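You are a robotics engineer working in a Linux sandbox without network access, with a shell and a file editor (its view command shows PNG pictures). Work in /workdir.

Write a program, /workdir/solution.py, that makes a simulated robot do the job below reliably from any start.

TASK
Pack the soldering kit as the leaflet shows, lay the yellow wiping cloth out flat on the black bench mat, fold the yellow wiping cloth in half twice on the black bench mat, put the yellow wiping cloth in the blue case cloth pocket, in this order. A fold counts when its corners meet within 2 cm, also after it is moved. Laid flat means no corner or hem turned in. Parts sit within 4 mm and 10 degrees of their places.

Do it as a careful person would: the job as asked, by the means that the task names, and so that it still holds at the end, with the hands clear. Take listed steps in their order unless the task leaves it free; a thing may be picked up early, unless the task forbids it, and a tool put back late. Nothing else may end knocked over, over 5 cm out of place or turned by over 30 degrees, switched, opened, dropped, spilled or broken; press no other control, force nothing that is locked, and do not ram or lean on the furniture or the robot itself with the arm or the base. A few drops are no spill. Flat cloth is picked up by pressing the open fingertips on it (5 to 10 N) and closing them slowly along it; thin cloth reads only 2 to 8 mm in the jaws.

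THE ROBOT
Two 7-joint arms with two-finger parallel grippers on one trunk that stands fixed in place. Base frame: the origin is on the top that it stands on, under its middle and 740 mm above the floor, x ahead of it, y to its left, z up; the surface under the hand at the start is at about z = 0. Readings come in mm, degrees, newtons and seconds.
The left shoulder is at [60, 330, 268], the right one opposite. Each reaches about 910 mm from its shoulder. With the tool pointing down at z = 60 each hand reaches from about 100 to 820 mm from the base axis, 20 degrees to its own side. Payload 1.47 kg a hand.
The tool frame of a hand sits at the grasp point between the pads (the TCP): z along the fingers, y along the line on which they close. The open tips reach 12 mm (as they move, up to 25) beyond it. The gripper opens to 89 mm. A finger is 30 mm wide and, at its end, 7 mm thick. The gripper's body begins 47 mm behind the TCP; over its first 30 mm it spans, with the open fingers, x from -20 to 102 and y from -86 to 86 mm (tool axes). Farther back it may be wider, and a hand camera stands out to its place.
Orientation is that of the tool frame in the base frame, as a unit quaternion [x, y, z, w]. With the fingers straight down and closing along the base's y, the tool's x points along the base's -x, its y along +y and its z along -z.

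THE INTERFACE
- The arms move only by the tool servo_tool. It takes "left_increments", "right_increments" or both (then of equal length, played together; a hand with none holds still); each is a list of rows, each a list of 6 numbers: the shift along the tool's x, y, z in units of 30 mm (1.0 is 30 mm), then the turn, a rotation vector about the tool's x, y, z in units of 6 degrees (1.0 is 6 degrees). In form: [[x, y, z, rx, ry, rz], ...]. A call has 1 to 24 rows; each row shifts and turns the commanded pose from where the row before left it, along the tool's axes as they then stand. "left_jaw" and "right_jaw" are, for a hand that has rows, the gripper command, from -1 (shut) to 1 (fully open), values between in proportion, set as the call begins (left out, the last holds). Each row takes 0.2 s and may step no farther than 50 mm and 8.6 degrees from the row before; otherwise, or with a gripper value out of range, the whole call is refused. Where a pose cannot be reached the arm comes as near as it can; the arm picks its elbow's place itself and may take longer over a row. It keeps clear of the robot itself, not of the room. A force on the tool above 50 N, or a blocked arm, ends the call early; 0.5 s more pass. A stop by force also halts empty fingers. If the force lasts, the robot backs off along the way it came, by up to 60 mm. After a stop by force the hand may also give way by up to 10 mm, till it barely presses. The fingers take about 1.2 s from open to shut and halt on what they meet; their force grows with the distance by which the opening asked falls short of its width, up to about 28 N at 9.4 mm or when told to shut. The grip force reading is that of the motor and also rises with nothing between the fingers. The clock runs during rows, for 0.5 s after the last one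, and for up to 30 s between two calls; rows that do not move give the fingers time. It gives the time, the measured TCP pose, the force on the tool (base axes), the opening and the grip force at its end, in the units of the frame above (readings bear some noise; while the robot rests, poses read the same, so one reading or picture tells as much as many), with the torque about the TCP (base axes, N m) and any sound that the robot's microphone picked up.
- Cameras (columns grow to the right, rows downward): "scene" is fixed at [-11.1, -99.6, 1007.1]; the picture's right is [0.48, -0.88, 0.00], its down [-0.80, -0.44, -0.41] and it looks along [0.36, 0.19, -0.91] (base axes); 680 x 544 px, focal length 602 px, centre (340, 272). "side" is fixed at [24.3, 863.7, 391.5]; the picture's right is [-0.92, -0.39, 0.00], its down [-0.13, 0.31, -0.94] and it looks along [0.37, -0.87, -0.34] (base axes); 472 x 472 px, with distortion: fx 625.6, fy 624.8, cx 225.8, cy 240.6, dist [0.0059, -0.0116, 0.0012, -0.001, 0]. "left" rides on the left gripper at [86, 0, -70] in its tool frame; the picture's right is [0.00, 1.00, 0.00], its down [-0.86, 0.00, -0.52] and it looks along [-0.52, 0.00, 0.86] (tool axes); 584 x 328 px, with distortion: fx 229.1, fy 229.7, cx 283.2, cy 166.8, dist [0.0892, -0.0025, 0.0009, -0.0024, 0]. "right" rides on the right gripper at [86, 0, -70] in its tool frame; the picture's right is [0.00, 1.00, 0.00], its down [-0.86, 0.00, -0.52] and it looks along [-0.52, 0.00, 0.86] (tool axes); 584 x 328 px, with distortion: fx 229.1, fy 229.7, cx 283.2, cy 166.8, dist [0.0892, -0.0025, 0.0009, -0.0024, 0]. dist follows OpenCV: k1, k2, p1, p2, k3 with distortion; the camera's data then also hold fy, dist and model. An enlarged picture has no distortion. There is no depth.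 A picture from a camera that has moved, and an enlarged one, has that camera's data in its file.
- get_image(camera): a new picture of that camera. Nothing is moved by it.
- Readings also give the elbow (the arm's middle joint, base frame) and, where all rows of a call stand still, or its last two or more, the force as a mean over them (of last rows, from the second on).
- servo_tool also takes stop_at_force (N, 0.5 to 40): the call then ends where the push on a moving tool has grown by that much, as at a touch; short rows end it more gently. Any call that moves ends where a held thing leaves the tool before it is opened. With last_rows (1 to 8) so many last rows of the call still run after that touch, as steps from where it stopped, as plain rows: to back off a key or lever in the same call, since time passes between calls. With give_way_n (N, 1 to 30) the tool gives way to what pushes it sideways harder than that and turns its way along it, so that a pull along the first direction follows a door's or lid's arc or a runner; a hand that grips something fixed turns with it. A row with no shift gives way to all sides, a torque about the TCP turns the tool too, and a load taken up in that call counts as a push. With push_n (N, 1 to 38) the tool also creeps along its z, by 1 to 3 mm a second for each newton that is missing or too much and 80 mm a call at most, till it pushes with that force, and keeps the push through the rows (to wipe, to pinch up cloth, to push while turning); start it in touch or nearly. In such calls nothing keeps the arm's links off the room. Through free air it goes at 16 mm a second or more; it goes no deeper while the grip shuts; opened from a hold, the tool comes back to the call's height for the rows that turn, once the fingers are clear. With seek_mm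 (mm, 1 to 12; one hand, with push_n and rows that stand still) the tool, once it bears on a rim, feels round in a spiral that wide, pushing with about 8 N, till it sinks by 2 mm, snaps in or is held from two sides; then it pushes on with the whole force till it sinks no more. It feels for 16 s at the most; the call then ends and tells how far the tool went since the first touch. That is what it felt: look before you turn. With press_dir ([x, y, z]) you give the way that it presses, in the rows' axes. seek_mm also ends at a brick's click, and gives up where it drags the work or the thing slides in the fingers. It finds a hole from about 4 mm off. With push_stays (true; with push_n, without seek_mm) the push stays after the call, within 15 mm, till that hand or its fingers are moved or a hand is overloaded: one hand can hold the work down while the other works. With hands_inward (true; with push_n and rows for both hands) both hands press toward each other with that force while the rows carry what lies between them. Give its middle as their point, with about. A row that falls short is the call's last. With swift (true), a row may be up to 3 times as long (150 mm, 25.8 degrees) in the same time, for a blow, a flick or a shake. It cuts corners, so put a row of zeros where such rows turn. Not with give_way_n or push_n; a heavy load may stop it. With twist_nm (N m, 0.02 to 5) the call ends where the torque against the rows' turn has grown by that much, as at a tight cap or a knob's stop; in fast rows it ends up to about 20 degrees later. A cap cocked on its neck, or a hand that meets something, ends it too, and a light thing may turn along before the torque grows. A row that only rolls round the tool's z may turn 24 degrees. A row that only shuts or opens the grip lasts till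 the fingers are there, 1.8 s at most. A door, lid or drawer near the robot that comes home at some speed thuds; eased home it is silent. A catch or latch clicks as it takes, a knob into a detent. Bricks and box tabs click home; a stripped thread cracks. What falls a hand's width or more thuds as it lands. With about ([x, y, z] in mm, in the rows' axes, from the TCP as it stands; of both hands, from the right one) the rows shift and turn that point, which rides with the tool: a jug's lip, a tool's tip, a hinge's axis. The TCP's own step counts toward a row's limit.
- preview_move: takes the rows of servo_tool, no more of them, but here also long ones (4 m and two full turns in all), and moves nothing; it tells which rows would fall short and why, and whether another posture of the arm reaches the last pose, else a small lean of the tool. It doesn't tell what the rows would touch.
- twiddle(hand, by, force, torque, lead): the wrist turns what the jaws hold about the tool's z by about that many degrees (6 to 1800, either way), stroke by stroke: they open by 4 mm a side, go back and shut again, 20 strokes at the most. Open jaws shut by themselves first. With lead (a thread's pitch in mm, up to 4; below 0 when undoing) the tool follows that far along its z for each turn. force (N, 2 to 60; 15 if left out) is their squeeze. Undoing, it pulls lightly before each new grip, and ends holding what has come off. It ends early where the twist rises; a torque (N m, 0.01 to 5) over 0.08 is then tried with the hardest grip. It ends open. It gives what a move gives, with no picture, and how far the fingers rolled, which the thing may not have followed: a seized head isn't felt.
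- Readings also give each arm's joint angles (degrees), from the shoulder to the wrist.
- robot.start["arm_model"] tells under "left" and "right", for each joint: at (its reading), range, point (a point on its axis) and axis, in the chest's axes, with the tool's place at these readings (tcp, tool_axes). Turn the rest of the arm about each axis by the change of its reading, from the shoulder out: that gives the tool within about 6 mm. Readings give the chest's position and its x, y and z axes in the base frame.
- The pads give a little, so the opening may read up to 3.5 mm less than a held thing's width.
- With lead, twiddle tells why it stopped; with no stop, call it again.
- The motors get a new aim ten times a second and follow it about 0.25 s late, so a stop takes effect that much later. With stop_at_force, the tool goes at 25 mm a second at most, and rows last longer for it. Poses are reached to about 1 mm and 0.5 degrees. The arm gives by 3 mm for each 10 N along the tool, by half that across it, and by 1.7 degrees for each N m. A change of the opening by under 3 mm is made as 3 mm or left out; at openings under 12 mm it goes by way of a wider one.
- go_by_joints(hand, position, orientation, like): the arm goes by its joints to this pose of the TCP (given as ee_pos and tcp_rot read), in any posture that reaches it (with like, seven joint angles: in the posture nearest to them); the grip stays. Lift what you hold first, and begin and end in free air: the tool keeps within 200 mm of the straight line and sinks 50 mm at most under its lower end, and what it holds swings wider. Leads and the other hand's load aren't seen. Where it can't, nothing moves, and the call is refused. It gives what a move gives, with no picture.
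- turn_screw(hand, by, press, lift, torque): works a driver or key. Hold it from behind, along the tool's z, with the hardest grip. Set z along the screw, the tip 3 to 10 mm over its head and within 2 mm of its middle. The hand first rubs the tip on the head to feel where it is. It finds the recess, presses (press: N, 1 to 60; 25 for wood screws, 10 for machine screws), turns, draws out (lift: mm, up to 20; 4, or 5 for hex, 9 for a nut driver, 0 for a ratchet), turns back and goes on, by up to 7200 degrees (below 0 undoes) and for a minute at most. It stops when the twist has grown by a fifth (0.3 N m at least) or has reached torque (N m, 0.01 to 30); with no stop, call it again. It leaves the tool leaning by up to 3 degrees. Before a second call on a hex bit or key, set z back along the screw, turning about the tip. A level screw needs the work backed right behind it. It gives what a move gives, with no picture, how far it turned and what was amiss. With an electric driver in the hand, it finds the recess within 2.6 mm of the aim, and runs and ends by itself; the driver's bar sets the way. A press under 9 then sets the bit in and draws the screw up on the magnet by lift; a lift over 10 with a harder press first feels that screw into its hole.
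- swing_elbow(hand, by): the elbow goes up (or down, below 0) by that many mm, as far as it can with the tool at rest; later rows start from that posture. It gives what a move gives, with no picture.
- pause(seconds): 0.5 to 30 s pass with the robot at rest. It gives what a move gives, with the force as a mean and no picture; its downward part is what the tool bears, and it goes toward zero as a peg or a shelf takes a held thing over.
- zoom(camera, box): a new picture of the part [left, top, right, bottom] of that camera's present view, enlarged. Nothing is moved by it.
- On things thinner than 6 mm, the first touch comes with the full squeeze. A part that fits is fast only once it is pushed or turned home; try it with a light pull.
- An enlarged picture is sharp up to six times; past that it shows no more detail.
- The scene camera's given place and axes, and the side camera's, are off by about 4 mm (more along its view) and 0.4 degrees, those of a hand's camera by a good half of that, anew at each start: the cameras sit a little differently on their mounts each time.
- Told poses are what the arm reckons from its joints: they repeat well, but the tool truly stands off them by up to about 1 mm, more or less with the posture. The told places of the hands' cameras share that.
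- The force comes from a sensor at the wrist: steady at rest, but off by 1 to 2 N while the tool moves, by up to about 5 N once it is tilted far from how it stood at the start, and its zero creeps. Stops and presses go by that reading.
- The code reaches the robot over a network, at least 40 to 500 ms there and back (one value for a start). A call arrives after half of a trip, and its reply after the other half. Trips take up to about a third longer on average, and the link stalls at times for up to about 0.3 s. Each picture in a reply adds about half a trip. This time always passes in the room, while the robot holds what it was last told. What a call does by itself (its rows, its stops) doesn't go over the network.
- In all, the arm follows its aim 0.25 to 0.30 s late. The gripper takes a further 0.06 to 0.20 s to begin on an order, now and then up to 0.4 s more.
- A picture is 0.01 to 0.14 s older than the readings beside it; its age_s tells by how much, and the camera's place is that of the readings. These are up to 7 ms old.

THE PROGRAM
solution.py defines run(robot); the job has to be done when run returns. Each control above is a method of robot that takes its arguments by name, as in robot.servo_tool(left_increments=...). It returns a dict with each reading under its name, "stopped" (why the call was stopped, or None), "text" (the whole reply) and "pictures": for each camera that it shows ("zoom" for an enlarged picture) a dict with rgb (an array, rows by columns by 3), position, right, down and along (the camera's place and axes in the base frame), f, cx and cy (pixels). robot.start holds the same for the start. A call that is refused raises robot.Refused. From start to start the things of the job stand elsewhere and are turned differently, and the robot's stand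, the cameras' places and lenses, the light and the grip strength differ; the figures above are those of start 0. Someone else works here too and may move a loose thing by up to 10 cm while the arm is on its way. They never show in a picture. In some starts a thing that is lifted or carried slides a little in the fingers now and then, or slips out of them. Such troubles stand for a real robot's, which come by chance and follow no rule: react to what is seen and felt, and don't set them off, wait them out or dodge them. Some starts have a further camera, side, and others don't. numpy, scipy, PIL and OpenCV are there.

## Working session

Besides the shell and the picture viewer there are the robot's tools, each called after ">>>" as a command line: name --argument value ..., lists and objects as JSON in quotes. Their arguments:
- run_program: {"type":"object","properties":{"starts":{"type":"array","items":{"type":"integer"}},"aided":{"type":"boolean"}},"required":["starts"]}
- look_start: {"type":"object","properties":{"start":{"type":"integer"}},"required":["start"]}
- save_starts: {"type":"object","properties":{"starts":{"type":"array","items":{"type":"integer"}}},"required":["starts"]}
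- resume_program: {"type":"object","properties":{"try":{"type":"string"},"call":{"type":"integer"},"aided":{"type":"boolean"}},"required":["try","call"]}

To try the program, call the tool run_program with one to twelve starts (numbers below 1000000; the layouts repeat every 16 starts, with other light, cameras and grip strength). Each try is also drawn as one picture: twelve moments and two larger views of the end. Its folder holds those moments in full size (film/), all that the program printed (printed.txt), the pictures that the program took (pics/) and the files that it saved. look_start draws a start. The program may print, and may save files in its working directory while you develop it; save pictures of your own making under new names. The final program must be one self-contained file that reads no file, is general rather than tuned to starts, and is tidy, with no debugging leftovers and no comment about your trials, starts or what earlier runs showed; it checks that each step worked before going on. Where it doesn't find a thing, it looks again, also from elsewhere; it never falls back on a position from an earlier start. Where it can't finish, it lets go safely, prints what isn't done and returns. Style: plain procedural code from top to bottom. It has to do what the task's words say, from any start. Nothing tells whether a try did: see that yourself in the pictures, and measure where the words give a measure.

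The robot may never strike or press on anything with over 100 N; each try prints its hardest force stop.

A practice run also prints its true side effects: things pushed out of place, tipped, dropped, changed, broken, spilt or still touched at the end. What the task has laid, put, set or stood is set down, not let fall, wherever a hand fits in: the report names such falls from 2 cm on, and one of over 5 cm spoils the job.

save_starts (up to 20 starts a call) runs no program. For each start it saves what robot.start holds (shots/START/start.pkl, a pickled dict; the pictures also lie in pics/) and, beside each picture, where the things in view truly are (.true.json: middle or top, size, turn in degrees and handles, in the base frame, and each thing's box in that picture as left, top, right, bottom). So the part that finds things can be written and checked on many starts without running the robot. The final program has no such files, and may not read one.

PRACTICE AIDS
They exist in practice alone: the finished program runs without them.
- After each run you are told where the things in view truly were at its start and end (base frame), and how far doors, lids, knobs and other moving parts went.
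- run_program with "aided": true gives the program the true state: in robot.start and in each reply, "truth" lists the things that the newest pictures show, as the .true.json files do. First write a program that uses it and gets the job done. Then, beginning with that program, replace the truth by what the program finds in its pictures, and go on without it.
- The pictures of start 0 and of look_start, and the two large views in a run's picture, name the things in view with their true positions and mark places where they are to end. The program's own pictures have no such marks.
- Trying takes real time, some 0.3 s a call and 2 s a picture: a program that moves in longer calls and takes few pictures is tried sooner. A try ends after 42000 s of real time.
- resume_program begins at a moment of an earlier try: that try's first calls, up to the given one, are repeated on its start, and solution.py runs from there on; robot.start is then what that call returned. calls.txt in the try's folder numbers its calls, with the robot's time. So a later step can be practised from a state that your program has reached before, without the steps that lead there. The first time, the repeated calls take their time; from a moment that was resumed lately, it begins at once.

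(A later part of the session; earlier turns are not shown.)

```bash
cd /workdir && cat src/c_find.py src/d_motion.py
```

```text
# ---------------------------------------------------------------- finding things

BENCH_CORNER, BENCH_SIZE = np.array([60, -750]), np.array([560, 1500])


def find_pattern(view, colour, pattern, height):
    """The level pose at which a weight pattern (4 mm cells) best matches a colour."""
    image = mask(view, colour)
    corner = BENCH_CORNER - 200
    shape = tuple((BENCH_SIZE + 400) // 4)
    seen = bench_map(view, np.ones_like(image), corner, shape, 4, height)
    plan = bench_map(view, image - np.median(image), corner, shape, 4, height)
    middle = (np.array(pattern.shape[::-1]) - 1) / 2
    best = -np.inf, None
    for angle in range(-24, 25, 3):
        turned = cv2.warpAffine(pattern, cv2.getRotationMatrix2D(tuple(middle), angle, 1), pattern.shape[::-1])
        _, score, _, (column, row) = cv2.minMaxLoc(cv2.matchTemplate(plan * seen, turned, cv2.TM_CCORR))
        if score > best[0]:
            best = score, frame((*(corner + 4 * (np.array([row, column]) + middle[::-1])), 0), turn('z', angle))
    return best[1]


def pattern_cells(half):
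    """The x and y of a pattern's cells, with room to turn it."""
    axis = np.arange(-max(half) - 60, max(half) + 61, 4.0)
    return np.meshgrid(axis, axis, indexing='ij')


def find_case(view, solids=()):
    x, y = pattern_cells(CASE_HALF)
    inside = (np.abs(x) < CASE_HALF[0]) & (np.abs(y) < CASE_HALF[1])
    near = (np.abs(x) < CASE_HALF[0] + 24) & (np.abs(y) < CASE_HALF[1] + 24)
    blue = inside & (x > HIGH_FOAM_X[1])
    for part in PARTS.values():
        cx, cy, *half = part['recess']
        if len(half) == 1:
            blue |= np.hypot(x - cx, y - cy) < half[0]
        else:
            blue |= (np.abs(x - cx) < half[0]) & (np.abs(y - cy) < half[1])
    guess = find_pattern(view, 'blue', np.where(blue, 1, -1.0 * near).astype(np.float32), LOW_FOAM)
    pose, _, support = snap([view], case_edges(solids), guess, (20, 20, 3, .3, .3, 5), 12)
    return frame((*pose[:2, 3], 0), turn('z', heading(pose))), support


def find_mat(view):
    x, y = pattern_cells(MAT_HALF)
    depth = np.minimum(MAT_HALF[0] - np.abs(x), MAT_HALF[1] - np.abs(y))
    pattern = np.select([depth > 50, depth > 0, depth > -24], [.3, 1, -1], 0).astype(np.float32)
    guess = find_pattern(view, 'mat', pattern, MAT_TOP)
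    edges = level_edges('black', *rectangle(0, 0, *MAT_HALF, MAT_TOP, 30))
    pose, _, support = snap([view], edges, guess, (20, 20, 0, 0, 0, 5), 12)
    return pose, support


def likeness(view, name, poses):
    """For each pose, how well the part's colours fill its outline and end there."""
    ways = lathe((0, 1))[::2, :2]
    scores = []
    for colour, vertices in PARTS[name]['pieces']:
        vertices = vertices[::4] if len(vertices) > 8 else vertices
        world = np.einsum('pij,vj->pvi', poses[:, :3, :3], vertices) + poses[:, None, :3, 3]
        pixels = project(view, world)
        middle = pixels.mean(1, keepdims=True)
        axis = np.linalg.svd(pixels - middle, full_matrices=False)
        stretch = np.einsum('dk,pk,pkj->pdj', ways, 1 / (axis.S + 1e-6), axis.Vh)
        rim = np.take_along_axis(pixels, (stretch @ pixels.transpose(0, 2, 1)).argmax(2)[..., None], 1)
        rim = (rim + np.roll(rim, 2, 1)) / 2
        outer = rim + unit(stretch + np.roll(stretch, 2, 1)) * 6 * pixels_per_mm(view, world.mean(1))[:, None, None]
        inner = np.concatenate([middle + (rim - middle) * share for share in (.65, .87)], 1)
        image = mask(view, colour)
        score = np.clip(sample(image, inner).mean(1) - sample(image, outer).mean(1), -1, 1)
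        score = np.abs(score) if colour == 'steel' else score
        scores.append(score * in_view(view, middle[:, 0]))
    return scores[0] if len(scores) == 1 else .7 * scores[0] + .3 * np.mean(scores[1:], 0)


def postures(name, usual):
    """The rotations in which a part may rest: the usual one, or the others."""
    upright, lying = [np.eye(3)], [turn('y', 90)]
    if 'brush' in name:
        return lying if usual else []
    if usual:
        return upright
    return lying + [turn('y', 180)] if is_round(name) else lying + [turn('x', 90)]


def find_part(view, name, usual=True, area=None, floor=lambda places: MAT_TOP):
    """The part's pose and how sure that is (0 to 1). area tells which places to search."""
    colour, vertices = PARTS[name]['pieces'][0]
    best = None, 0.0
    for posture in postures(name, usual):
        level = frame((0, 0, -apply(frame(rotation=posture), hull_of(name))[:, 2].min()), posture)
        middle = apply(level, vertices.mean(0))
        places = lattice(*[np.arange(c, c + s, 3.0) for c, s in zip(BENCH_CORNER, BENCH_SIZE)], [middle[2]])
        if area is not None:
            places = places[area(places)]
        places[:, 2] += floor(places)
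        pixels = project(view, places)
        seeds = in_view(view, pixels)
        if colour in COLOURS:
            seeds &= sample(mask(view, colour), pixels) > .3
        places = places[seeds]
        if not len(places):
            continue
        spins = [0] if is_round(name) and abs(posture[2, 2]) > .5 else range(0, 360 if is_round(name) else 180, 12)
        poses = []
        for spin in spins:
            batch = np.repeat([frame(rotation=turn('z', spin)) @ frame(-middle) @ level], len(places), 0)
            batch[:, :3, 3] += places
            poses.append(batch)
        scores = np.concatenate([likeness(view, name, batch) for batch in poses])
        poses, centres = np.concatenate(poses), np.tile(places, (len(spins), 1))
        for _ in range(3):
            index = scores.argmax()
            if scores[index] < .2:
                break
            pose, sure = refit(view, name, poses[index], 5)
            if sure > best[1]:
                best = pose, sure
            scores[np.linalg.norm(centres - centres[index], axis=1) < 20] = 0
    return best


def refit(view, name, pose, reach):
    """Fits a resting part near a pose. Returns its pose and how sure that is."""
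    level = np.abs(pose[2, :3]) < .5
    freedom = np.r_[10 * level, 10 * ~level]
    if is_round(name):
        freedom[5] = 0
    pose, _, support = snap([view], part_edges(name), pose, freedom, reach)
    return pose, support * float(ramp(likeness(view, name, pose[None])[0], .3, .5))


# ---------------------------------------------------------------- moving the hands

HANDS = ('left', 'right')
SIDE = {'left': 1, 'right': -1}
DOWN = np.diag([-1.0, 1, -1])
FULL_OPENING = 89
FINGER_HALF = 15
REST_JOINTS = [33, -42, -52, 112, -32, 96, -163]
UP = np.array([0, 0, 1.0, 0, 0, 0])


class Unfinished(Exception):
    """A step can't be done; the text tells what is left."""


def other(hand):
    return 'right' if hand == 'left' else 'left'


def pose_of(stance):
    x, y, z, yaw, tilt, roll = stance
    return frame((x, y, z), turn('ZXY', (yaw, roll, tilt)) @ DOWN)


def stance_of(pose, hand):
    """The stance for a tool pose, with the yaw within the range of that hand's wrist."""
    yaw, roll, tilt = Rotation.from_matrix(pose[:3, :3] @ DOWN).as_euler('ZXY', degrees=True)
    yaw = SIDE[hand] * ((SIDE[hand] * yaw + 70) % 360 - 70)
    return np.r_[pose[:3, 3], yaw, tilt, roll]


def tool(job, hand):
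    reading = job['reading']
    return frame(reading[hand + '_ee_pos'], Rotation.from_quat(reading[hand + '_tcp_rot']).as_matrix())


def stance(job, hand):
    return stance_of(tool(job, hand), hand)


def opening(job, hand):
    return job['reading'][hand + '_opening']


def tip_reach(width):
    """How far the fingertips reach beyond the TCP at an opening."""
    return math.sqrt(55 ** 2 - (width / 2 - 9) ** 2) - 30


def rows_through(stances):
    poses = [pose_of(each) for each in stances]
    steps = [np.linalg.inv(a) @ b for a, b in zip(poses, poses[1:])]
    return [[*map(float, step[:3, 3] / 30), *map(float, Rotation.from_matrix(step[:3, :3]).as_rotvec(degrees=True) / 6)]
            for step in steps]


def follow(job, paths, **options):
    """Plays each hand's stances, one a row. Returns why it was stopped, or None."""
    rows = {hand: rows_through([stance(job, hand), *path]) for hand, path in paths.items()}
    for first in range(0, max(map(len, rows.values())), 24):
        calls = {hand + '_increments': each[first:first + 24] for hand, each in rows.items()}
        job['reading'] = job['robot'].servo_tool(**calls, **options)
        if job['reading']['stopped']:
            return job['reading']['stopped']
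    return None


def move(job, goals, speed=150, **options):
    """Takes each hand straight to its stance, easing in and out."""
    starts = {hand: stance(job, hand) for hand in goals}
    spans = [np.abs(goals[hand] - starts[hand]) for hand in goals]
    count = math.ceil(max(max(np.linalg.norm(span[:3]) / (speed * .2), span[3:].sum() / 6.5) for span in spans) + .01)
    if 'stop_at_force' in options or count < 3:
        shares = np.arange(1, count + 1) / count
    else:
        pace = np.r_[.3, .7, np.ones(count - 2), .7, .3]
        shares = np.cumsum(pace) / pace.sum()
    return follow(job, {hand: starts[hand] + np.outer(shares, goals[hand] - starts[hand]) for hand in goals}, **options)


def set_jaws(job, widths, **options):
    calls = {hand + '_increments': [[0.0] * 6] for hand in widths}
    calls.update({hand + '_jaw': float(np.clip(2 * width / FULL_OPENING - 1, -1, 1)) for hand, width in widths.items()})
    job['reading'] = job['robot'].servo_tool(**calls, **options)


def hindrance(job, hand, stances):
    """None if the arm can follow these stances from where it is, else 'end' or 'way'."""
    path = [stance(job, hand)]
    for goal in stances:
        count = math.ceil(np.abs(goal - path[-1])[3:].sum() / 70 + .01)
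        path += list(np.linspace(path[-1], goal, count + 1)[1:])
    try:
        text = job['robot'].preview_move(**{hand + '_increments': rows_through(path)[:24]})['text']
    except job['robot'].Refused:
        return 'way'
    if 'fall short' not in text:
        return None
    log('   cannot', hand, [list(map(int, each)) for each in stances], job['reading'][hand + '_joint angles'], text)
    return 'end' if 'no clear posture' in text else 'way'


def first_in_reach(job, hand, ways, before=(), after=()):
    """The first of these ways that the arm can follow, or None."""
    for way in ways:
        reason = hindrance(job, hand, [*before, *way, *after])
        if reason != 'way':
            return None if reason else way
    return None


# ---------------------------------------------------------------- keeping clear

def hand_boxes(width):
    """The gripper, its camera and the wrist as (low, high) corners in the tool frame."""
    half, tip = width / 2, tip_reach(width)
    fingers = [[(-FINGER_HALF, half, tip - 25), (FINGER_HALF, half + 9, tip)],
               [(-FINGER_HALF, half, tip - 48), (FINGER_HALF, half + 15, tip - 25)],
               [(-FINGER_HALF, half, -85), (FINGER_HALF, half + 41, tip - 48)]]
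    mirrored = [[(low[0], -high[1], low[2]), (high[0], -low[1], high[2])] for low, high in fingers]
    body = [[(-20, -55, -80), (20, 55, -47)], [(-38, -58, -150), (38, 58, -80)], [(-55, -55, -300), (55, 55, -150)],
            [(68, -18, -100), (102, 18, -50)], [(30, -10, -135), (80, 10, -80)]]
    return np.array(fingers + mirrored + body, float)


def box_corners(boxes):
    return np.array([lattice(*box.T) for box in boxes])


def surface(name):
    """Points all over a part, in its own frame."""
    x, y, z = PARTS[name]['size']
    heights = np.linspace(0, z, int(z // 10) + 2)
    if is_round(name):
        return np.vstack([lathe(*[(h, x / 2) for h in heights])[::2], lathe((z, x / 5))[::8]])
    return lattice(np.linspace(-x / 2, x / 2, 5), np.linspace(-y / 2, y / 2, 10), heights)


def case_surface():
    points = lattice(np.linspace(-CASE_HALF[0], CASE_HALF[0], 37), np.linspace(-CASE_HALF[1], CASE_HALF[1], 23), [0])
    points[:, 2] = case_height(points)
    return points


def case_height(points):
    """The height of the case's foam, walls or pocket floor at places in its own frame."""
    x, y = points[..., 0], points[..., 1]
    pocket = (x > HIGH_FOAM_X[1] + 4) & (x < CASE_HALF[0] - CASE_WALL) & (np.abs(y) < CASE_HALF[1] - CASE_WALL)
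    return np.select([pocket, x > HIGH_FOAM_X[0] - 4], [CASE_FLOOR, CASE_RIM], LOW_FOAM + CASE_RIM - HIGH_FOAM)


def leaflet_surface():
    """The space of the leaflet, which leans back from the mat's far edge, in the mat's frame."""
    points = lattice([0], np.arange(-230, 221, 15), np.arange(0, 271, 15))
    points[:, 0] = MAT_HALF[0] + 5 + .48 * points[:, 2]
    return points


def obstacles(job, but=None):
    clouds = [apply(job['case'], case_surface()), apply(job['mat'], leaflet_surface()), job['cloth']]
    return np.vstack(clouds + [apply(pose, surface(name)) for name, pose in job['parts'].items() if name != but])


def gap(pose, boxes, points):
    """The least distance of boxes that ride with the tool from the points and the bench."""
    local = (points - pose[:3, 3]) @ pose[:3, :3]
    local = local[(np.abs(local - [0, 0, -100]) < [150, 130, 240]).all(1)]
    outside = np.maximum(np.maximum(boxes[:, :1] - local, local - boxes[:, 1:]), 0)
    middles, halves = boxes.mean(1), np.ptp(boxes, axis=1) / 2
    lowest = (apply(pose, middles)[:, 2] - halves @ np.abs(pose[2, :3])).min() - MAT_TOP
    return min(np.linalg.norm(outside, axis=2).min(initial=50), lowest)


def route(start, goal, boxes, points, via=None):
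    """The lowest clear way up, across and down from one stance to another."""
    for height in np.arange(max(start[2], goal[2]), 400, 12):
        corners = [np.r_[each[:2], height, each[3:]] for each in (start, goal)]
        if via is not None:
            corners.insert(1, np.r_[via, height, (start[3:] + goal[3:]) / 2])
        legs = [np.linspace(a, b, int(np.abs(b - a).sum() / 25) + 2) for a, b in zip(corners, corners[1:])]
        if all(gap(pose_of(each), boxes, points) > 12 for each in np.vstack(legs)):
            break
    return corners + [goal]


def routes(hand, start, goal, boxes, points, vias=()):
    """Routes in order of preference: low and short ones first, then ones that bend away from the arm's foot."""
    def cost(way):
        return way[0][2] + .2 * np.linalg.norm(np.diff(np.array(way)[:, :2], axis=0), axis=1).sum()
    yield from sorted((route(start, goal, boxes, points, via) for via in (None, *vias)), key=cost)[:2]
    middle = (start[:2] + goal[:2]) / 2
    for shift in ((70, -30), (130, -90)):
        yield route(start, goal, boxes, points, middle + np.array(shift) * [1, SIDE[hand]])


def go_along(job, hand, stances, speed=200):
    for goal in stances:
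        if np.abs(goal - stance(job, hand)).max() > 2:
            stopped = move(job, {hand: goal}, speed)
            if stopped:
                return stopped
    return None


def travel(job, hand, goal):
    """Takes an empty hand to a stance by a clear route. Returns whether it got there."""
    goal = np.array(goal, float)
    way = route(stance(job, hand), goal, hand_boxes(opening(job, hand)), obstacles(job))
    return not go_along(job, hand, way) and np.abs(stance(job, hand) - goal).max() < 5


def parking(hand):
    return np.array([330, 590 * SIDE[hand], 370, 30 * SIDE[hand], 0, 0], float)


def park(job, hands=HANDS):
    """Raises the hands and takes them out to the sides, clear of the work and of the cameras."""
    for hand in hands:
        here = stance(job, hand)
        if here[2] < 250:
            travel(job, hand, np.r_[np.clip(here[0], 300, 400), here[1], 260, here[3], 0, 0])
    goals = {hand: parking(hand) for hand in hands if np.abs(stance(job, hand) - parking(hand)).max() > 10}
    if goals:
        move(job, goals, 220)
    for hand in hands:
        if np.abs(np.subtract(job['reading'][hand + '_joint angles'], REST_JOINTS)).max() > 40:
            rest = pose_of(parking(hand))
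            log('  rewinding', hand, job['reading'][hand + '_joint angles'])
            try:
                job['reading'] = job['robot'].go_by_joints(
                    hand=hand, position=rest[:3, 3].tolist(), like=REST_JOINTS,
                    orientation=Rotation.from_matrix(rest[:3, :3]).as_quat().tolist())
            except job['robot'].Refused as refusal:
                log('  refused', refusal)
                continue
```

```bash
cd /workdir && cat src/e_look.py src/f_pack.py src/y_run.py src/z_dev.py
```

```text
# ---------------------------------------------------------------- looking

def take(job, camera, around=None):
    """A new view from a camera, enlarged around some points if they are given."""
    if around is None:
        picture = job['robot'].get_image(camera=camera)['pictures'][camera]
    else:
        whole = job['cameras'][camera]
        mounted = tool(job, camera) @ whole['pose'] if camera in HANDS else whole['pose']
        pixels, size = project(whole, around, mounted), np.array(whole['rgb'].shape[1::-1])
        half = np.minimum(max(*(np.ptp(pixels, axis=0) / size), 1 / 6), 1) * size / 2
        middle = np.clip((pixels.min(0) + pixels.max(0)) / 2, half, size - half)
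        box = [int(value) for value in np.r_[middle - half, middle + half]]
        picture = job['robot'].zoom(camera=camera, box=box)['pictures']['zoom']
    return prepare(picture, job['gains'][camera], job['mounts'][camera])


def block_around(pose, half, height):
    return apply(pose, brick(2 * half[0], 2 * half[1], height))


def hiding(job, hand=None):
    """The solids that may hide some of the case: the parts and a looking hand's fingers."""
    solids = [apply(pose, hull_of(name)) for name, pose in job['parts'].items()]
    if hand in HANDS:
        solids += list(apply(tool(job, hand), box_corners(hand_boxes(opening(job, hand))[:6])))
    return solids


def view_stance(hand, place, yaw, height):
    """A stance from which the hand's camera looks down on a place."""
    back = turn('z', yaw) @ [.4 * (height + 70) - 86, 0, 0]
    return np.r_[place[:2] - back[:2], height, yaw, 0, 0]


def survey_case(job):
    """Finds the case and the mat, and with the case sets the cameras' errors right."""
    park(job)
    scene = take(job, 'scene')
    (job['case'], case_support), (job['mat'], mat_support) = find_case(scene), find_mat(scene)
    for y in (300, 0, -300):
        if min(case_support, mat_support) > .35:
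            break
        hand = 'left' if y >= 0 else 'right'
        move(job, {hand: np.array([230, y, 380, 0, 0, 0.0])})
        view = take(job, hand)
        job['case'], case_support = max((job['case'], case_support), find_case(view), key=lambda found: found[1])
        job['mat'], mat_support = max((job['mat'], mat_support), find_mat(view), key=lambda found: found[1])
        park(job)
    if min(case_support, mat_support) < .25:
        raise Unfinished('the case or the mat was not found')

    foam = job['case'] @ frame((-80, 0, 0))
    views = []
    for yaw in (180, 90, 0):
        travel(job, 'left', view_stance('left', np.maximum(foam[:3, 3], [285, -np.inf, 0]), yaw, 175))
        views.append(take(job, 'left', block_around(foam, (105, 115), HIGH_FOAM)))
    guess = find_case(views[-1])[0]
    job['case'], mount, support = snap(views, case_edges(), guess, (20, 20, 0, 0, 0, 5), 10, (2, 2, 2, .2, .2, .2))
    if support < .6:
        raise Unfinished('the case could not be measured')
    job['mounts']['left'] = mount
    park(job)
    calibrate(job, 'scene', (4, 4, 6, .4, .4, .4))
    travel(job, 'right', (*apply(job['case'], (-50, -150, 170)), -90, 45, 0))
    calibrate(job, 'right', (2, 2, 2, .2, .2, .2))


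def calibrate(job, camera, freedom):
    view = take(job, camera, block_around(job['case'] @ frame((-70, 0, 0)), (115, 115), HIGH_FOAM))
    _, mount, support = snap([view], case_edges(hiding(job, camera)), job['case'], (0,) * 6, 15, freedom)
    log('calibrate', camera, support, mount[:3, 3])
    if support > .25:
        job['mounts'][camera] = job['mounts'][camera] @ mount


def loose(job):
    return [name for name in PARTS if name not in job['packed']]


def work_area(job):
    """A test for places where a loose part can be: on or near the mat, short of the leaflet."""
    def inside(places):
        x, y, _ = apply(np.linalg.inv(job['mat']), places).T
        return (x > -MAT_HALF[0] - 120) & (x < MAT_HALF[0] + 10) & (np.abs(y) < MAT_HALF[1] + 120)
    return inside


def track(job, view, name, area=None, least=.5):
    """Updates a part's pose from a view. Returns whether the view shows the part."""
    shown = name in job['parts'] and in_view(view, project(view, job['parts'][name][:3, 3]))
    pose, sure = refit(view, name, job['parts'][name], 5) if shown else (None, 0)
    if sure < .6:
        pose, sure = max((pose, sure), find_part(view, name, area=area or work_area(job)), key=lambda found: found[1])
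    if sure > least:
        job['parts'][name] = pose
    return sure > least


def lookouts(job):
    """Views of the mat and of the case from the hands' cameras, taken one by one as they are asked for."""
    for hand, base, place, yaw in (('left', 'mat', (-70, 30), 90), ('right', 'mat', (-70, -60), -90),
                                   ('left', 'mat', (0, 0), 0), ('left', 'case', (0, 0), 90)):
        park(job, [other(hand)])
        travel(job, hand, view_stance(hand, apply(job[base], (*place, 0)), yaw, 230))
        yield take(job, hand)


def survey_parts(job, names):
    """Finds the named parts, from the scene camera or else from the hands' cameras. Returns the missing ones."""
    park(job)
    view = take(job, 'scene', block_around(job['mat'] @ frame((-20, 0, 0)), np.add(MAT_HALF, 30), 60))
    job['mat'] = max((job['mat'], .3), find_mat(view), key=lambda found: found[1])[0]
    cloth = bench_map(view, mask(view, 'yellow'), BENCH_CORNER, tuple(BENCH_SIZE // 8), 8, 10) > .5
    cells = np.argwhere(cv2.morphologyEx(cloth.astype(np.uint8), cv2.MORPH_OPEN, np.ones((9, 9))))
    job['cloth'] = np.c_[cells * 8 + BENCH_CORNER, np.full(len(cells), 12)]
    missing = [name for name in names if not track(job, view, name)]
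    for view in lookouts(job) if missing else ():
        missing = [name for name in missing if not track(job, view, name)]
        if not missing:
            break
    return missing

# ---------------------------------------------------------------- packing the kit

HOVER = 60
GRIP_MARGIN = 14
RELEASE_MARGIN = 7
PROBES = ([(0, 0), (1.6, 0), (-1.6, 0)], [(0, 0), (0, 1.5), (0, -1.5)], [(0, 0), (3.2, 0), (-3.2, 0)])


def grips(name, lying):
    """The ways to hold a part: the tool's pose in the part's frame, the width and a cost."""
    x, y, _ = PARTS[name]['size']
    if not is_round(name):
        choices = [(90, tilt, x, abs(tilt) / 10) for tilt in (0, 20, -20)] + [(0, tilt, y, 5) for tilt in (0, 25)]
    elif lying:
        choices = [(0, tilt, x, abs(tilt - 67) / 5) for tilt in (67, 75)]
    else:
        choices = [(0, tilt, x, abs(tilt) / 4) for tilt in (0, 12, 28)]
    for yaw, tilt, width, cost in choices:
        tip, sine, cosine = tip_reach(width), math.sin(math.radians(abs(tilt))), math.cos(math.radians(tilt))
        back = (tip - 9) * sine
        if lying:
            back = max(back, tip * sine + FINGER_HALF * cosine - (width / 2 - 2))
        height = PARTS[name]['tips'] + tip * cosine + FINGER_HALF * sine - (2 if tilt and not lying else 0)
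        yield pose_of((*(turn('z', yaw) @ [back * np.sign(tilt), 0, height]), yaw, tilt, 0)), width, cost


def levelled(name, pose):
    """A lying round part's pose, spun about its axis till its x points up."""
    if not is_round(name) or abs(pose[2, 2]) > .5:
        return pose
    across = unit(np.cross(pose[:3, 2], [0, 0, 1]))
    return frame(pose[:3, 3], np.column_stack([np.cross(across, pose[:3, 2]), across, pose[:3, 2]]))


def spun(pose, spin):
    return pose @ frame(rotation=turn('z', spin))


def with_part(name, grip, width):
    """The hand's boxes and one around the part that it holds."""
    points = apply(np.linalg.inv(grip), hull_of(name))
    return np.concatenate([hand_boxes(width), [[points.min(0), points.max(0)]]])


def wrist_cost(hand, goal):
    yaw = SIDE[hand] * goal[3]
    return math.inf if not -25 < yaw < 250 else max(0, 10 - yaw) / 15 + max(0, yaw - 110) / 60


def rise(name):
    """How far over its seat a part is held to be lined up."""
    return foam_top(name) - CASE_FLOOR + 14


def plan_transfer(job, name):
    """Chooses a hand, a grip and routes that take a part from where it is to its recess."""
    part, target = levelled(name, job['parts'][name]), seat(name, job['case'])
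    lying = abs(part[2, 2]) < .5
    points = obstacles(job, but=name)
    spins = range(0, 360, 15 if is_round(name) else 180)
    options = []
    for grip, width, grip_cost in grips(name, lying):
        ends = []
        for pose, choices, margin in ((part, [0] if lying else spins, GRIP_MARGIN), (target, spins, RELEASE_MARGIN)):
            boxes = hand_boxes(min(width + margin, FULL_OPENING))
            near = points[points[:, 2] > foam_top(name)] if pose is target else points
            rooms = [(spin, min(gap(frame((0, 0, lift)) @ spun(pose, spin) @ grip, boxes, near) for lift in (8, 35)))
                     for spin in choices]
            ends.append([(spin, 12 * max(0, 1 - room / 12) ** 2) for spin, room in rooms if room > 1.5])
        for hand in HANDS:
            for pick_spin, pick_cost in ends[0]:
                pick = stance_of(spun(part, pick_spin) @ grip, hand)
                for place_spin, place_cost in ends[1]:
                    place = stance_of(spun(target, place_spin) @ grip, hand)
                    cost = (grip_cost + pick_cost + place_cost + wrist_cost(hand, pick) + wrist_cost(hand, place)
                            + abs(pick[3] - place[3]) / 150 + (stance(job, hand)[2] > 350))
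                    for end in (pick, place):
                        wrist = apply(pose_of(end), [0, 0, -250])
                        stretch = np.hypot(wrist[0] - 60, wrist[1] - 330 * SIDE[hand])
                        cost += max(0, stretch - 640) / 12 + max(0, 190 - stretch) / 25
                    if lying:
                        cost += 4 * (1 - pose_of(place)[1, 2] * -SIDE[hand])
                    options.append(dict(cost=cost, hand=hand, grip=grip, width=width, pick=pick, place=place,
                                        pick_spin=pick_spin, place_spin=place_spin))
    options = sorted((plan for plan in options if plan['cost'] < math.inf), key=lambda plan: plan['cost'])
    for hand in dict.fromkeys(plan['hand'] for plan in options):
        park(job, [other(hand)])
        plan = first_workable(job, name, [plan for plan in options if plan['hand'] == hand])
        if plan:
            return {**plan, 'lying': lying}
    return None


def first_workable(job, name, options):
    """The first of one hand's options that its arm can carry out, with its routes."""
    approaches, beyond = {}, set()
    vias = apply(job['case'], [(x, -CASE_HALF[1] - 45, 0) for x in (-140, 60)])[:, :2]
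    for plan in options:
        hand, pick, place = plan['hand'], plan['pick'], plan['place']
        start, end = [tuple(np.round(each)) for each in (pick, place)]
        if end in beyond or len(beyond) + len(approaches) > 12:
            continue
        if start not in approaches:
            boxes = hand_boxes(min(plan['width'] + GRIP_MARGIN, FULL_OPENING))
            ways = routes(hand, stance(job, hand), pick + HOVER * UP, boxes, obstacles(job))
            approaches[start] = first_in_reach(job, hand, ways, after=[pick])
        if approaches[start]:
            boxes = with_part(name, plan['grip'], plan['width'])
            ways = routes(hand, pick, place + rise(name) * UP, boxes, obstacles(job, but=name), vias)
            carry = first_in_reach(job, hand, ways, [*approaches[start], pick], [place])
            if carry:
                return {**plan, 'approach': approaches[start], 'carry': carry}
            beyond.add(end)
    return None


def pick_up(job, name, plan):
    """Goes to the part, looks at it once more and grips it. Returns whether it is held."""
    hand, width = plan['hand'], plan['width']
    spread = min(width + GRIP_MARGIN, FULL_OPENING)
    set_jaws(job, {hand: spread})
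    go_along(job, hand, plan['approach'])
    view = take(job, hand)
    if not track(job, view, name):
        del job['parts'][name]
        return False
    for each in loose(job):
        if each != name:
            track(job, view, each, lambda places: np.linalg.norm(places[:, :2] - plan['pick'][:2], axis=1) < 130)
    part = levelled(name, job['parts'][name])
    spins = [plan['pick_spin']] if is_round(name) else (0, 180)
    pick = min((stance_of(spun(part, spin) @ plan['grip'], hand) for spin in spins),
               key=lambda each: abs(each[3] - plan['pick'][3]))
    room = gap(pose_of(pick + 8 * UP), hand_boxes(spread), obstacles(job, but=name))
    if np.abs(pick - plan['pick']).max() > 15 or room < .5:
        return False
    move(job, {hand: pick + (HOVER - 5) * UP})
    stopped = move(job, {hand: pick}, stop_at_force=6)
    there, sure = refit(close_view(job, hand, name, part), name, part, 5)
    log('  before grip', bool(stopped), sure, (there - part)[:3, 3])
    if stopped or sure < .2 or np.linalg.norm((there - part)[:3, 3]) > 4:
        move(job, {hand: pick + HOVER * UP})
        return False
    set_jaws(job, {hand: width - 11})
    if not holds(job, hand, width):
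        set_jaws(job, {hand: spread})
        move(job, {hand: pick + HOVER * UP})
        return False
    part = tool(job, hand) @ np.linalg.inv(plan['grip'])
    part[2, 3] = job['parts'][name][2, 3]
    fitted, sure = refit(close_view(job, hand, name, part), name, part, 2.5)
    log('  gripped', sure, np.linalg.inv(part)[:3] @ fitted[:, 3], opening(job, hand))
    plan['grip'] = np.linalg.inv(fitted if sure > .3 else part) @ tool(job, hand)
    return True


def holds(job, hand, width):
    return -5 < opening(job, hand) - width < 3


def close_view(job, hand, name, pose):
    size = np.array(PARTS[name]['size'])
    return take(job, hand, block_around(pose, size[:2] / 2 + 14, size[2]))


def measure_in_hand(job, name, plan):
    """The tool's pose in the held part's frame, allowing for a slide and a swing between the pads."""
    hand, grip = plan['hand'], plan['grip']
    expected = tool(job, hand) @ np.linalg.inv(grip)
    view = close_view(job, hand, name, expected)
    across = unit(grip[:3, 1] * [1, 1, 0])
    pads = frame(apply(grip, (0, 0, 8)), np.column_stack([np.cross(across, [0, 0, 1]), across, [0, 0, 1]]))
    slips = lattice(range(-9, 10, 3) if plan['lying'] else [0], [0], range(-21, 10, 3), [0], range(-30, 31, 5), [0])
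    poses = np.array([expected @ pads @ nudge(step) @ np.linalg.inv(pads) for step in slips])
    slipped = poses[(likeness(view, name, poses) - .002 * np.abs(slips).sum(1)).argmax()]
    freedom = (2, .3, 2, 0, 1.5, 0) if plan['lying'] else (.15, .15, 1.5, 0, .5, 0)
    fits = [snap([view], part_edges(name), guess, freedom, 3.5, pivot=pads) for guess in (expected, slipped)]
    part, _, support = fits[fits[1][2] > fits[0][2] + .1]
    for fit in fits:
        step = np.linalg.inv(pads) @ np.linalg.inv(expected) @ fit[0] @ pads
        log('  in hand', fit[2], step[:3, 3], Rotation.from_matrix(step[:3, :3]).as_rotvec(degrees=True), 'at', apply(fit[0], (0, 0, PARTS[name]['size'][2] / 2)))
    return np.linalg.inv(part) @ tool(job, hand) if support > .3 else grip


def creep(job, hand, goal, force):
    """Goes slowly to a stance, till the hand meets something."""
    here = stance(job, hand)
    count = math.ceil(np.linalg.norm((goal - here)[:3]) / 2 + .01)
    return follow(job, {hand: np.linspace(here, goal, count + 1)[1:]}, stop_at_force=force)


def lower_in(job, hand, goal, depth, offsets):
    """Feels for the recess at these offsets from a stance that lies depth below its rim, and goes in."""
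    for offset in offsets:
        aim = goal + np.r_[turn('z', goal[3])[:2, :2] @ offset, 0, 0, 0, 0]
        move(job, {hand: aim + (depth + 5) * UP}, 60)
        if not creep(job, hand, aim + max(depth - 6, 0) * UP, 3):
            stopped = move(job, {hand: aim}, stop_at_force=7)
            log('  lowered', offset, bool(stopped), stance(job, hand) - aim, job['reading'][hand + '_force'])
            if stance(job, hand)[2] < aim[2] + depth / 4:
                return True
        log('  rim', offset, stance(job, hand) - aim - depth * UP, job['reading'][hand + '_force'], job['reading'][hand + '_ft_torque'])
        move(job, {hand: np.r_[stance(job, hand)[:2], aim[2] + depth + 5, aim[3:]]}, 60)
    return False


def put_in(job, name, plan):
    """Lines the held part up with its recess, lowers it and lets go. Returns whether it went in."""
    hand, width = plan['hand'], plan['width']
    for offsets in PROBES:
        plan['grip'] = measure_in_hand(job, name, plan)
        job['parts'][name] = tool(job, hand) @ np.linalg.inv(plan['grip'])
        view = take(job, hand)
        case, _, support = snap([view], case_edges(hiding(job, hand)), job['case'], (4, 4, 1.5, .2, .2, 1), 5)
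        log('  case', support, case[:3, 3] - job['case'][:3, 3])
        goal = stance_of(spun(seat(name, case), plan['place_spin']) @ plan['grip'], hand)
        tips = apply(pose_of(goal), box_corners(hand_boxes(width + RELEASE_MARGIN)[[0, 3]]))[..., 2].min()
        short = max(0, foam_top(name) + case[2, 3] + 3 - tips)
        above = np.r_[goal[:2], stance(job, hand)[2], goal[3:]]
        went_in = lower_in(job, hand, goal + short * UP, foam_top(name) - CASE_FLOOR - short, offsets)
        if not holds(job, hand, width):
            return False
        if went_in:
            set_jaws(job, {hand: width + RELEASE_MARGIN})
            job['parts'][name] = seat(name, job['case'])
            move(job, {hand: withdrawn(job, name, hand)}, 100)
            log('  seated', *sits(job, take(job, hand), name))
            return True
        move(job, {hand: above})
    return False


def withdrawn(job, name, hand):
    """The stance that frees the open fingers from a part that stands in its recess."""
    here = stance(job, hand)
    if here[4] > 45:
        return here + np.r_[-45 * tool(job, hand)[:3, 2], 0, 0, 0]
    return here + (PARTS[name]['size'][2] - PARTS[name]['tips'] + 15) * UP


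def sits(job, view, name):
    """Whether a view shows the part in its recess."""
    target = seat(name, job['case'])
    pose, _, support = snap([view], part_edges(name), target, (2, 2, 2, 2, 2, 0), 3.5)
    top = (0, 0, PARTS[name]['size'][2])
    return support, apply(pose, top) - apply(target, top), likeness(view, name, pose[None])[0]


def put_back(job, name, plan):
    """Sets the held part down where it was taken from."""
    hand = plan['hand']
    goal = stance_of(plan['rest'] @ plan['grip'], hand)
    boxes = with_part(name, plan['grip'], plan['width'])
    way = route(stance(job, hand), goal + 25 * UP, boxes, obstacles(job, but=name))
    go_along(job, hand, way, 150)
    creep(job, hand, goal - 10 * UP, 4)
    set_jaws(job, {hand: plan['width'] + GRIP_MARGIN})
    move(job, {hand: stance(job, hand) + HOVER * UP})


def pack_part(job, name):
    for _ in range(6):
        if name not in job['parts'] and survey_parts(job, [name]):
            continue
        plan = plan_transfer(job, name)
        if plan is None:
            log('NO WAY', name)
            return
        log(name, plan['hand'], round(plan['cost'], 1), plan['pick'], plan['place'], [round(way[2]) for way in plan['carry']])
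        if not pick_up(job, name, plan):
            log('  not picked', job['reading']['stopped'], opening(job, plan['hand']))
            continue
        hand = plan['hand']
        plan['rest'] = tool(job, hand) @ np.linalg.inv(plan['grip'])
        carry = [np.r_[stance(job, hand)[:2], plan['carry'][0][2], stance(job, hand)[3:]]] + plan['carry'][1:]
        stopped = go_along(job, hand, carry, 150)
        log('  carried', stopped, opening(job, hand))
        if not stopped and holds(job, hand, plan['width']) and put_in(job, name, plan):
            job['packed'].append(name)
            return
        log('LOST', name, opening(job, hand), stance(job, hand))
        if holds(job, hand, plan['width']):
            put_back(job, name, plan)
        del job['parts'][name]
    log('NOT PACKED', name)


def pack_kit(job):
    survey_case(job)
    log('case', job['case'][:3, 3], heading(job['case']), [m[:3, 3] for m in job['mounts'].values()])
    log('missing', survey_parts(job, list(PARTS)))
    for name in PARTS:
        pack_part(job, name)


# ---------------------------------------------------------------- the job

def begin(robot):
    """What the program knows, as it stands at the start."""
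    job = dict(robot=robot, reading=robot.start, gains={}, mounts={}, cameras={}, parts={}, packed=[],
               cloth=np.empty((0, 3)))
    for camera in ('scene', *HANDS):
        picture = robot.start['pictures'][camera]
        job['gains'][camera], job['mounts'][camera] = white_gains(picture['rgb']), np.eye(4)
        whole = job['cameras'][camera] = prepare(picture, job['gains'][camera], np.eye(4))
        if camera in HANDS:
            whole['pose'] = np.linalg.inv(tool(job, camera)) @ whole['pose']
    return job


def run(robot):
    job = begin(robot)
    try:
        pack_kit(job)
    except Unfinished as problem:
        print('Not done:', problem)
    park(job)
    take(job, 'scene')
    pickle.dump({k: v for k, v in job.items() if k != 'robot'}, open('job.pkl', 'wb'))


import pickle, traceback, time, os
np.set_printoptions(precision=1, suppress=True, linewidth=200)
_T0 = time.time()
_STATE = {}
def log(*a):
    with open('log.txt', 'a') as f:
        print('[%4d %5.1f #%d]' % (time.time() - _T0, _STATE.get('time', 0), _STATE.get('n', 0)), *[round(x, 2) if isinstance(x, float) else x for x in a], file=f)
def start_number():
    return int(os.getcwd().split('start')[-1].split('_')[0].split('/')[0])
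class Spy:
    def __init__(self, robot):
        self.robot, self.start, self.Refused = robot, robot.start, robot.Refused
    def __getattr__(self, name):
        def call(**k):
            t = time.time()
            _STATE['n'] = _STATE.get('n', 0) + 1
            r = getattr(self.robot, name)(**k)
            _STATE['last'] = r
            _STATE['time'] = r.get('time', _STATE.get('time', 0))
            with open('spy.txt', 'a') as f:
                print('#%d %s real %.1f sim %.1f' % (_STATE['n'], name, time.time() - t, _STATE['time']), {a: (len(b) if 'incr' in a else b) for a, b in k.items()},
                      r['text'].replace('\n', ' | ') if name not in ('get_image', 'zoom') else '', file=f)
            if r.get('truth'):
                with open('truth.txt', 'a') as f:
                    print(_STATE['n'], repr([(t['name'], t.get('centre', t.get('top')), t.get('yaw'), t.get('tilt'), t.get('own_corners')) for t in r['truth']]), file=f)
            return r
        return call
_run = run
def run(robot):
    _run(Spy(robot))
V = dict(sweep=0, push=1, wipe=5, W4=56)
def truth_cloth(job, camera=None):
    r = job['robot'].get_image(camera=camera) if camera else _STATE.get('last', {})
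    for t in r.get('truth') or []:
        if t['name'] == 'yellow wiping cloth':
            log('     true', np.array(t['own_corners']).astype(int).tolist(), t.get('top_z'), t.get('lies_open'))
            return np.array(t['own_corners'])
```

```bash
cd /workdir && cat h14.py e14.py
```

```text
def tips(hand, place, height, yaw, width=0, lean=(0, 0)):
    rotation = Rotation.from_rotvec([-lean[1], lean[0], 0], degrees=True).as_matrix() @ turn('z', yaw) @ DOWN
    above = FINGER_HALF * abs(rotation[2, 0]) + (width / 2 + 7) * abs(rotation[2, 1])
    return stance_of(frame(np.r_[place, height + above] - rotation[:, 2] * tip_reach(width), rotation), hand)
def ahead(hand, place):
    x, y = place[0] - 60, place[1] - 330 * SIDE[hand]
    return (math.degrees(math.asin(np.clip((math.sqrt(max(0, 250 ** 2 - y * y)) - x) / WRIST, 0, .7))), 0)
def sweep(job, ways, counts, **k):
    first = {h: stance(job, h) for h in ways[0]}
    ways = [first] + ways
    counts = [max(n, math.ceil(max(max(np.linalg.norm((b[h] - a[h])[:3]) / 45, np.abs(b[h] - a[h])[3:].sum() / 7.5) for h in first))) for a, b, n in zip(ways, ways[1:], counts)]
    s = follow(job, {h: np.vstack([np.linspace(a[h], b[h], n + 1)[1:] for a, b, n in zip(ways, ways[1:], counts)]) for h in first}, **k)
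    off = {h: stance(job, h) - ways[-1][h] for h in first}
    if s or max(np.abs(o).max() for o in off.values()) > 4: log('OFF', s, off)
def drag1(job, hand, a, b, yaw, W=20):
    come_over(job, {hand: tips(hand, a, 8, yaw, W)}, W)
    hold_still(job, [hand], 4, push_n=5)
    s = follow(job, {hand: stance(job, hand) + np.outer(np.arange(1, 11) / 10, np.r_[b - a, 0, 0, 0, 0])}, push_n=5)
    if s: log('drag', s)
    lift_off(job, [hand])
def hem_at(rim, first, second, inset):
    i, j = (rim @ CORNER_SIGNS.T).argmax(0)[[first, second]]
    ring = np.roll(rim, -i, 0); j = (j - i) % len(rim)
    side = ring[:j + 1] if j < len(rim) / 2 else np.r_[ring[:1], ring[:j - 1:-1]]
    if inset is None: inset = np.linalg.norm(side[-1] - side[0]) / 2
    near = side[np.abs(np.linalg.norm(side - side[0], axis=1) - inset) < 14]
    place = near.mean(0)
    inward = np.linalg.svd(near - place)[2][1]
    return place, inward * np.sign(inward @ (rim.mean(0) - place))
def yaw_across(way, nominal):
    return (math.degrees(math.atan2(-way[0], way[1])) - nominal + 90) % 180 - 90 + nominal
def let_go(job, hands):
    set_jaws(job, {h: 50 for h in hands}); lift_off(job, hands)
def pinch2(job, hems, yaws, layers, width, out=4):
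    slant = -math.degrees(math.atan((LAYER * layers - .4) / (width + 7)))
    come_over(job, {hand: tips(hand, place + (width / 2 - out) * inward, 4 + 2 * layers, yaw_across(inward, yaws[hand]), width, slant * inward) for hand, (place, inward) in hems.items()}, width)
    stopped = hold_still(job, hems, 3, push_n=8)
    stopped = follow(job, {hand: stance(job, hand) + np.outer([1, 2, 3], np.r_[inward * (width / 2 - 3) / 3, 0, 0, 0, 0]) for hand, (_, inward) in hems.items()}, push_n=8, **jaws(hems, 0)) or stopped
    return finish_pinch(job, hems, width, stopped)
def finish_pinch(job, places, width, stopped):
    weak = [hand for hand in places if job['reading'][hand + '_grasp_force'] < 12]
    if weak:
        hold_still(job, weak, 1, **jaws(weak, max(opening(job, hand) for hand in weak) + 4))
        hold_still(job, weak, 1, **jaws(weak, 0))
    at = [stance(job, hand)[:2] for hand in places]
    move(job, {hand: stance(job, hand) + 14 * UP for hand in places}, 60)
    log('  pinched', width, bool(stopped), len(weak), [(opening(job, hand), job['reading'][hand + '_grasp_force']) for hand in places], at)
    failed = [hand for hand in places if opening(job, hand) < 1.2]
    if failed:
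        tr(job, failed[0]); let_go(job, list(places))
    return failed
def pinch_flat(job, places, yaws, width):
    come_over(job, {hand: tips(hand, place, 7, yaws[hand], width) for hand, place in places.items()}, width)
    stopped = hold_still(job, places, 3, push_n=7)
    stopped = hold_still(job, places, 3, push_n=7, **jaws(places, 0)) or stopped
    return finish_pinch(job, places, width, stopped)
def tr(job, camera, label=None):
    r = job['robot'].get_image(camera=camera) if camera else _STATE['last']
    for t in r.get('truth') or []:
        if t['name'] == 'yellow wiping cloth':
            c = np.array(t['own_corners'])
            d = np.linalg.norm(c[:, None] - c, axis=2).astype(int)
            if label: log(label, c.astype(int).tolist(), 'top', t['top_z'], 'open', t['lies_open'], 'd', [int(d[i, j]) for i, j in ((0, 3), (1, 2), (0, 1), (2, 3), (0, 2), (1, 3))])
            return c
    log(label, 'no truth')
def look(job, label, base='mat'):
    park(job)
    rim = cloth_rim(take(job, 'scene', block_around(job[base], (200, 230), 30)), 5)
    if rim is None: rim = cloth_rim(take(job, 'scene'), 5, -9)
    tr(job, None, label)
    return rim
INWARD = {'left': 90, 'right': -90}
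def lay(job, rim, W, flip, drop):
    m = job['mat'][:3, 3]
    hems = dict(left=hem_at(rim, 3, 2, 18), right=hem_at(rim, 2, 3, 18))
    places = {h: hems[h][0] for h in HANDS}
    half = np.linalg.norm(places['left'] - places['right']) / 2 - 1
    if half < 123: return False
    if pinch2(job, hems, INWARD, 1, W): return False
    y0 = (places['left'][1] + places['right'][1]) / 2
    H = 248
    def both(x, z, y=m[1], width=0):
        P = {h: A(x, y + SIDE[h] * half) for h in HANDS}
        return {h: tips(h, P[h], z, INWARD[h], width, ahead(h, P[h])) for h in HANDS}
    if flip:
        X0 = m[0] + 152; x = X0 - H - 6
        sweep(job, [both(390, 110, y0), both(410, H + 35, (y0 + m[1]) / 2), both(X0 - 10, H + 35), both(X0, H + 25), both(X0, H + 20)], (4, 7, 5, 2, 2))
        sweep(job, [both(X0 - 6, H - 3), both(X0 - H + 50, 48), both(x, 13)], (2, 12, 5))
        sweep(job, [both(x - 22, drop, width=48)] * 2, (3, 1), **jaws(HANDS, 48))
    else:
        X0 = m[0] - 150; x = m[0] + 137 - 28
        sweep(job, [both(390, 110, y0), both(310, H + 35, y0), both(280, H + 35), both(X0, H + 25), both(X0, H + 20)], (4, 7, 6, 5, 2))
        sweep(job, [both(X0 + 10, H - 3), both(x - 55, 50), both(x, drop)], (2, 12, 5))
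        tr(job, 'left', '  held %d' % x)
        sweep(job, [both(x + 10, drop, width=60)] * 2, (3, 1), **jaws(HANDS, 60))
    lift_off(job, HANDS)
    return True
def stage(job, rim, label, act, base='mat'):
    for extra in (0, 7, -3):
        if act(rim, extra): return look(job, label + ' extra %d' % extra, base)
        rim = look(job, 'FAILED')
    raise Unfinished('stage')
def side_at(rim, h, length):
    c = corners_of(rim); n = dict(left=0, right=1)[h]
    x = c[n, 0] + length
    near = rim[np.abs(rim[:, 0] - x) < 12]
    return A(x, SIDE[h] * (SIDE[h] * near[:, 1]).max())
def fold1(job, rim, W, away, shift=0):
    m = job['mat'][:3, 3]
    places = {h: side_at(rim, h, 138) - [0, SIDE[h] * 19] for h in HANDS}
    across = places['left'] - places['right']
    skew = -math.degrees(math.atan2(across[0], across[1]))
    log('  mid', places)
    if pinch_flat(job, places, {h: INWARD[h] + skew for h in HANDS}, W): return False
    half = np.linalg.norm(across) / 2 - 1
    H = 138 - W / 2
    def both(x, z, width=0, y=0): return {h: tips(h, A(x, m[1] + y + SIDE[h] * half), z, INWARD[h], width) for h in HANDS}
    x0 = (places['left'][0] + places['right'][0]) / 2
    s, X = (1, 280) if away else (-1, 445)
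    sweep(job, [both(x0, H + 25), both(X, H + 25), both(X, H + 20)], (8, 6, 2))
    sweep(job, [both(X + 13 * s, H - 3), both(X + s * (H - 18), 35, y=shift), both(X + s * (H + 22), 12, y=shift)], (2, 8, 4))
    sweep(job, [both(X + s * (H + 37), 11, W + 3, shift)] * 2, (3, 1), **jaws(HANDS, W + 3))
    lift_off(job, HANDS)
    return True
def ends(rim):
    (a, _), (b, _) = hem_at(rim, 1, 2, None), hem_at(rim, 0, 3, None)
    c = corners_of(rim)
    ya, yb = [math.degrees(math.atan2(e[1], e[0])) for e in (c[2] - c[1], c[3] - c[0])]
    return a, b, ya, yb
def nrm(y): return A(-math.sin(math.radians(y)), math.cos(math.radians(y)))
def fold2_u(job, rim, W, drop):
    a, b, ya, yb = ends(rim); m = job['mat'][:3, 3]
    if pinch2(job, {'right': (a, nrm(ya))}, {'right': 0}, 2, W, 5): return False
    L = 335 - (W - 8); y0 = m[1] - 165
    def at(y, z, width=0, x=390): return {'right': tips('right', A(x, y), z, 0, width)}
    sweep(job, [at(y0 + 70, 120, x=a[0]), at(y0 + 10, L - 40), at(y0, L + 22), at(y0, L + 18)], (5, 6, 6, 2))
    tr(job, 'right', '  hanging %d' % y0)
    sweep(job, [at(y0 + 25, L - 2), at(y0 + 65, L - 30), at(y0 + 240, 100), at(y0 + 305, 65)], (3, 3, 10, 5))
    c = tr(job, 'right', '  trailing')
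    t = (c[0] + c[3]) / 2 if c is not None else A(390, y0 + 25, 0)
    yt = t[1] + 20
    sweep(job, [at(y0 + 250, 110), at(yt + 120, 125), at(yt + 30, 60), at(yt, drop)], (4, 5, 6, 4))
    tr(job, 'right', '  held %d' % yt)
    sweep(job, [at(yt - 8, drop, 62)] * 2, (3, 1), **jaws(['right'], 62))
    lift_off(job, ['right'])
    return True
def fold2_c(job, rim, W, out, tab, wide):
    b, a, yb, ya = ends(rim)
    way = unit(b - a)
    if pinch2(job, {'left': (a, -nrm(ya))}, {'left': 0}, 2, W, out): return False
    start, end = a + (W - out - 3) * way, b - tab * way
    follow(job, {'left': [tips('left', start + (1 - math.cos(p)) / 2 * (end - start), 17 + 90 * math.sin(p) ** 1.3, ya + (yb - ya) * p / math.pi) for p in np.linspace(0, np.pi - 1e-6, 21)[1:]]})
    tr(job, 'left', '  held %d' % end[1])
    sweep(job, [{'left': tips('left', end + (wide / 2 - 2) * way, 14, yb, wide)}] * 2, (3, 1), **jaws(['left'], wide))
    lift_off(job, ['left'])
    return True
def stow(job, rim, W, height):
    a, b, ya, yb = ends(rim)
    if pinch2(job, {'left': (b, -nrm(yb))}, {'left': 180}, 4, W, 6): return False
    P = apply(job['case'], (86, 0, 0))
    def at(x, y, z, width=0): return {'left': tips('left', A(x, y), z, 180, width)}
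    y = stance(job, 'left')[1]
    sweep(job, [at(b[0] + 5, y + 20, height - 15), at(P[0] - 12, P[1] - 150, height), at(P[0] - 4, P[1] - 70, height), at(P[0], P[1] + 20, height - 10), at(P[0], P[1] + 62, 24)], (4, 8, 6, 7, 5))
    tr(job, 'left', '  dragged %.1f' % opening(job, 'left'))
    sweep(job, [at(P[0], P[1] + 66, 24, 50)] * 2, (3, 1), **jaws(['left'], 50))
    lift_off(job, ['left'])
    return True
def run(robot):
    n = start_number(); k = n // 16 % 6; j = {0: 0, 12: 1}[n % 16]; i = 2 * k + j
    kind = 'UUUUUUPPPPCC'[i]
    job = begin(Spy(robot))
    quick_clear(job)
    rim = look(job, 'start')
    for _ in range(3):
        c = corners_of(rim)
        lack = 335 - np.linalg.norm(c[2] - c[3])
        if lack < 12: break
        a = hem_places(rim, 'left', dict(left=21, right=21))['left']
        drag1(job, 'right', a - [0, 5], a + [-8, lack + 10], 0, 0)
        rim = look(job, 'dragged %d' % k)
    rim = stage(job, rim, 'LAID', lambda r, e: lay(job, r, 38 + e, 0, 20))
    pull = (0, 18, 28)[i % 3]
    if pull:
        p = corners_of(rim)[1] + [22, 10]
        drag1(job, 'right', p, p + [-3, -pull], 0, 0)
        rim = look(job, 'SQUARED %d' % pull)
    if kind == 'P':
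        p = side_at(rim, 'left', 206)
        if not pinch2(job, {'left': (p, A(0, -1))}, {'left': 0}, 1, 36):
            sweep(job, [{'left': tips('left', p - [0, 14], 16, 0, 56)}] * 2, (3, 1), **jaws(['left'], 56)); lift_off(job, ['left'])
        rim = look(job, 'MARKED')
    W = (41, 48, 56)[(i + i // 3) % 3]
    rim = stage(job, rim, 'FOLD1 W %d' % W, lambda r, e: fold1(job, r, W + e, kind != 'U', 20 * (i == 3)))
    if kind == 'U':
        W, drop = (44, 50)[i % 2], (18, 26, 34)[i // 2]
        rim = stage(job, rim, 'FOLD2 U W %d drop %d' % (W, drop), lambda r, e: fold2_u(job, r, W + e, drop))
    elif kind == 'P':
        W = (32, 38)[i % 2]
        rim = stage(job, rim, 'FOLD2 P W %d' % W, lambda r, e: fold2_c(job, r, W + e, 7, W - 14, 44))
    else:
        rim = stage(job, rim, 'FOLD2 C', lambda r, e: fold2_c(job, r, 44 + e, 5, 30, 56))
        a, b, ya, yb = ends(rim)
        come_over(job, {'right': tips('right', a + [0, 40], 14, 0, 0)}, 0)
        move(job, {'right': tips('right', a + [0, 5], 12, 0, 0)}, 50)
        for _ in range(4): hold_still(job, ['right'], 24, push_n=12)
        lift_off(job, ['right'])
        rim = look(job, 'IRONED')
        come_over(job, {'right': tips('right', a + [0, 60], 14, 0, 34)}, 34)
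        move(job, {'right': tips('right', a + [0, 22], 12, 0, 34)}, 50)
        hold_still(job, ['right'], 3, push_n=7); hold_still(job, ['right'], 8, push_n=7, **jaws(['right'], 0))
        log('  repair', opening(job, 'right'))
        let_go(job, ['right'])
        rim = look(job, 'REPAIRED')
    W, height = (48, 58)[i // 2 % 2], (62, 80)[i % 2]
    stage(job, rim, 'STOWED W %d h %d' % (W, height), lambda r, e: stow(job, r, W + e, height), 'case')
```

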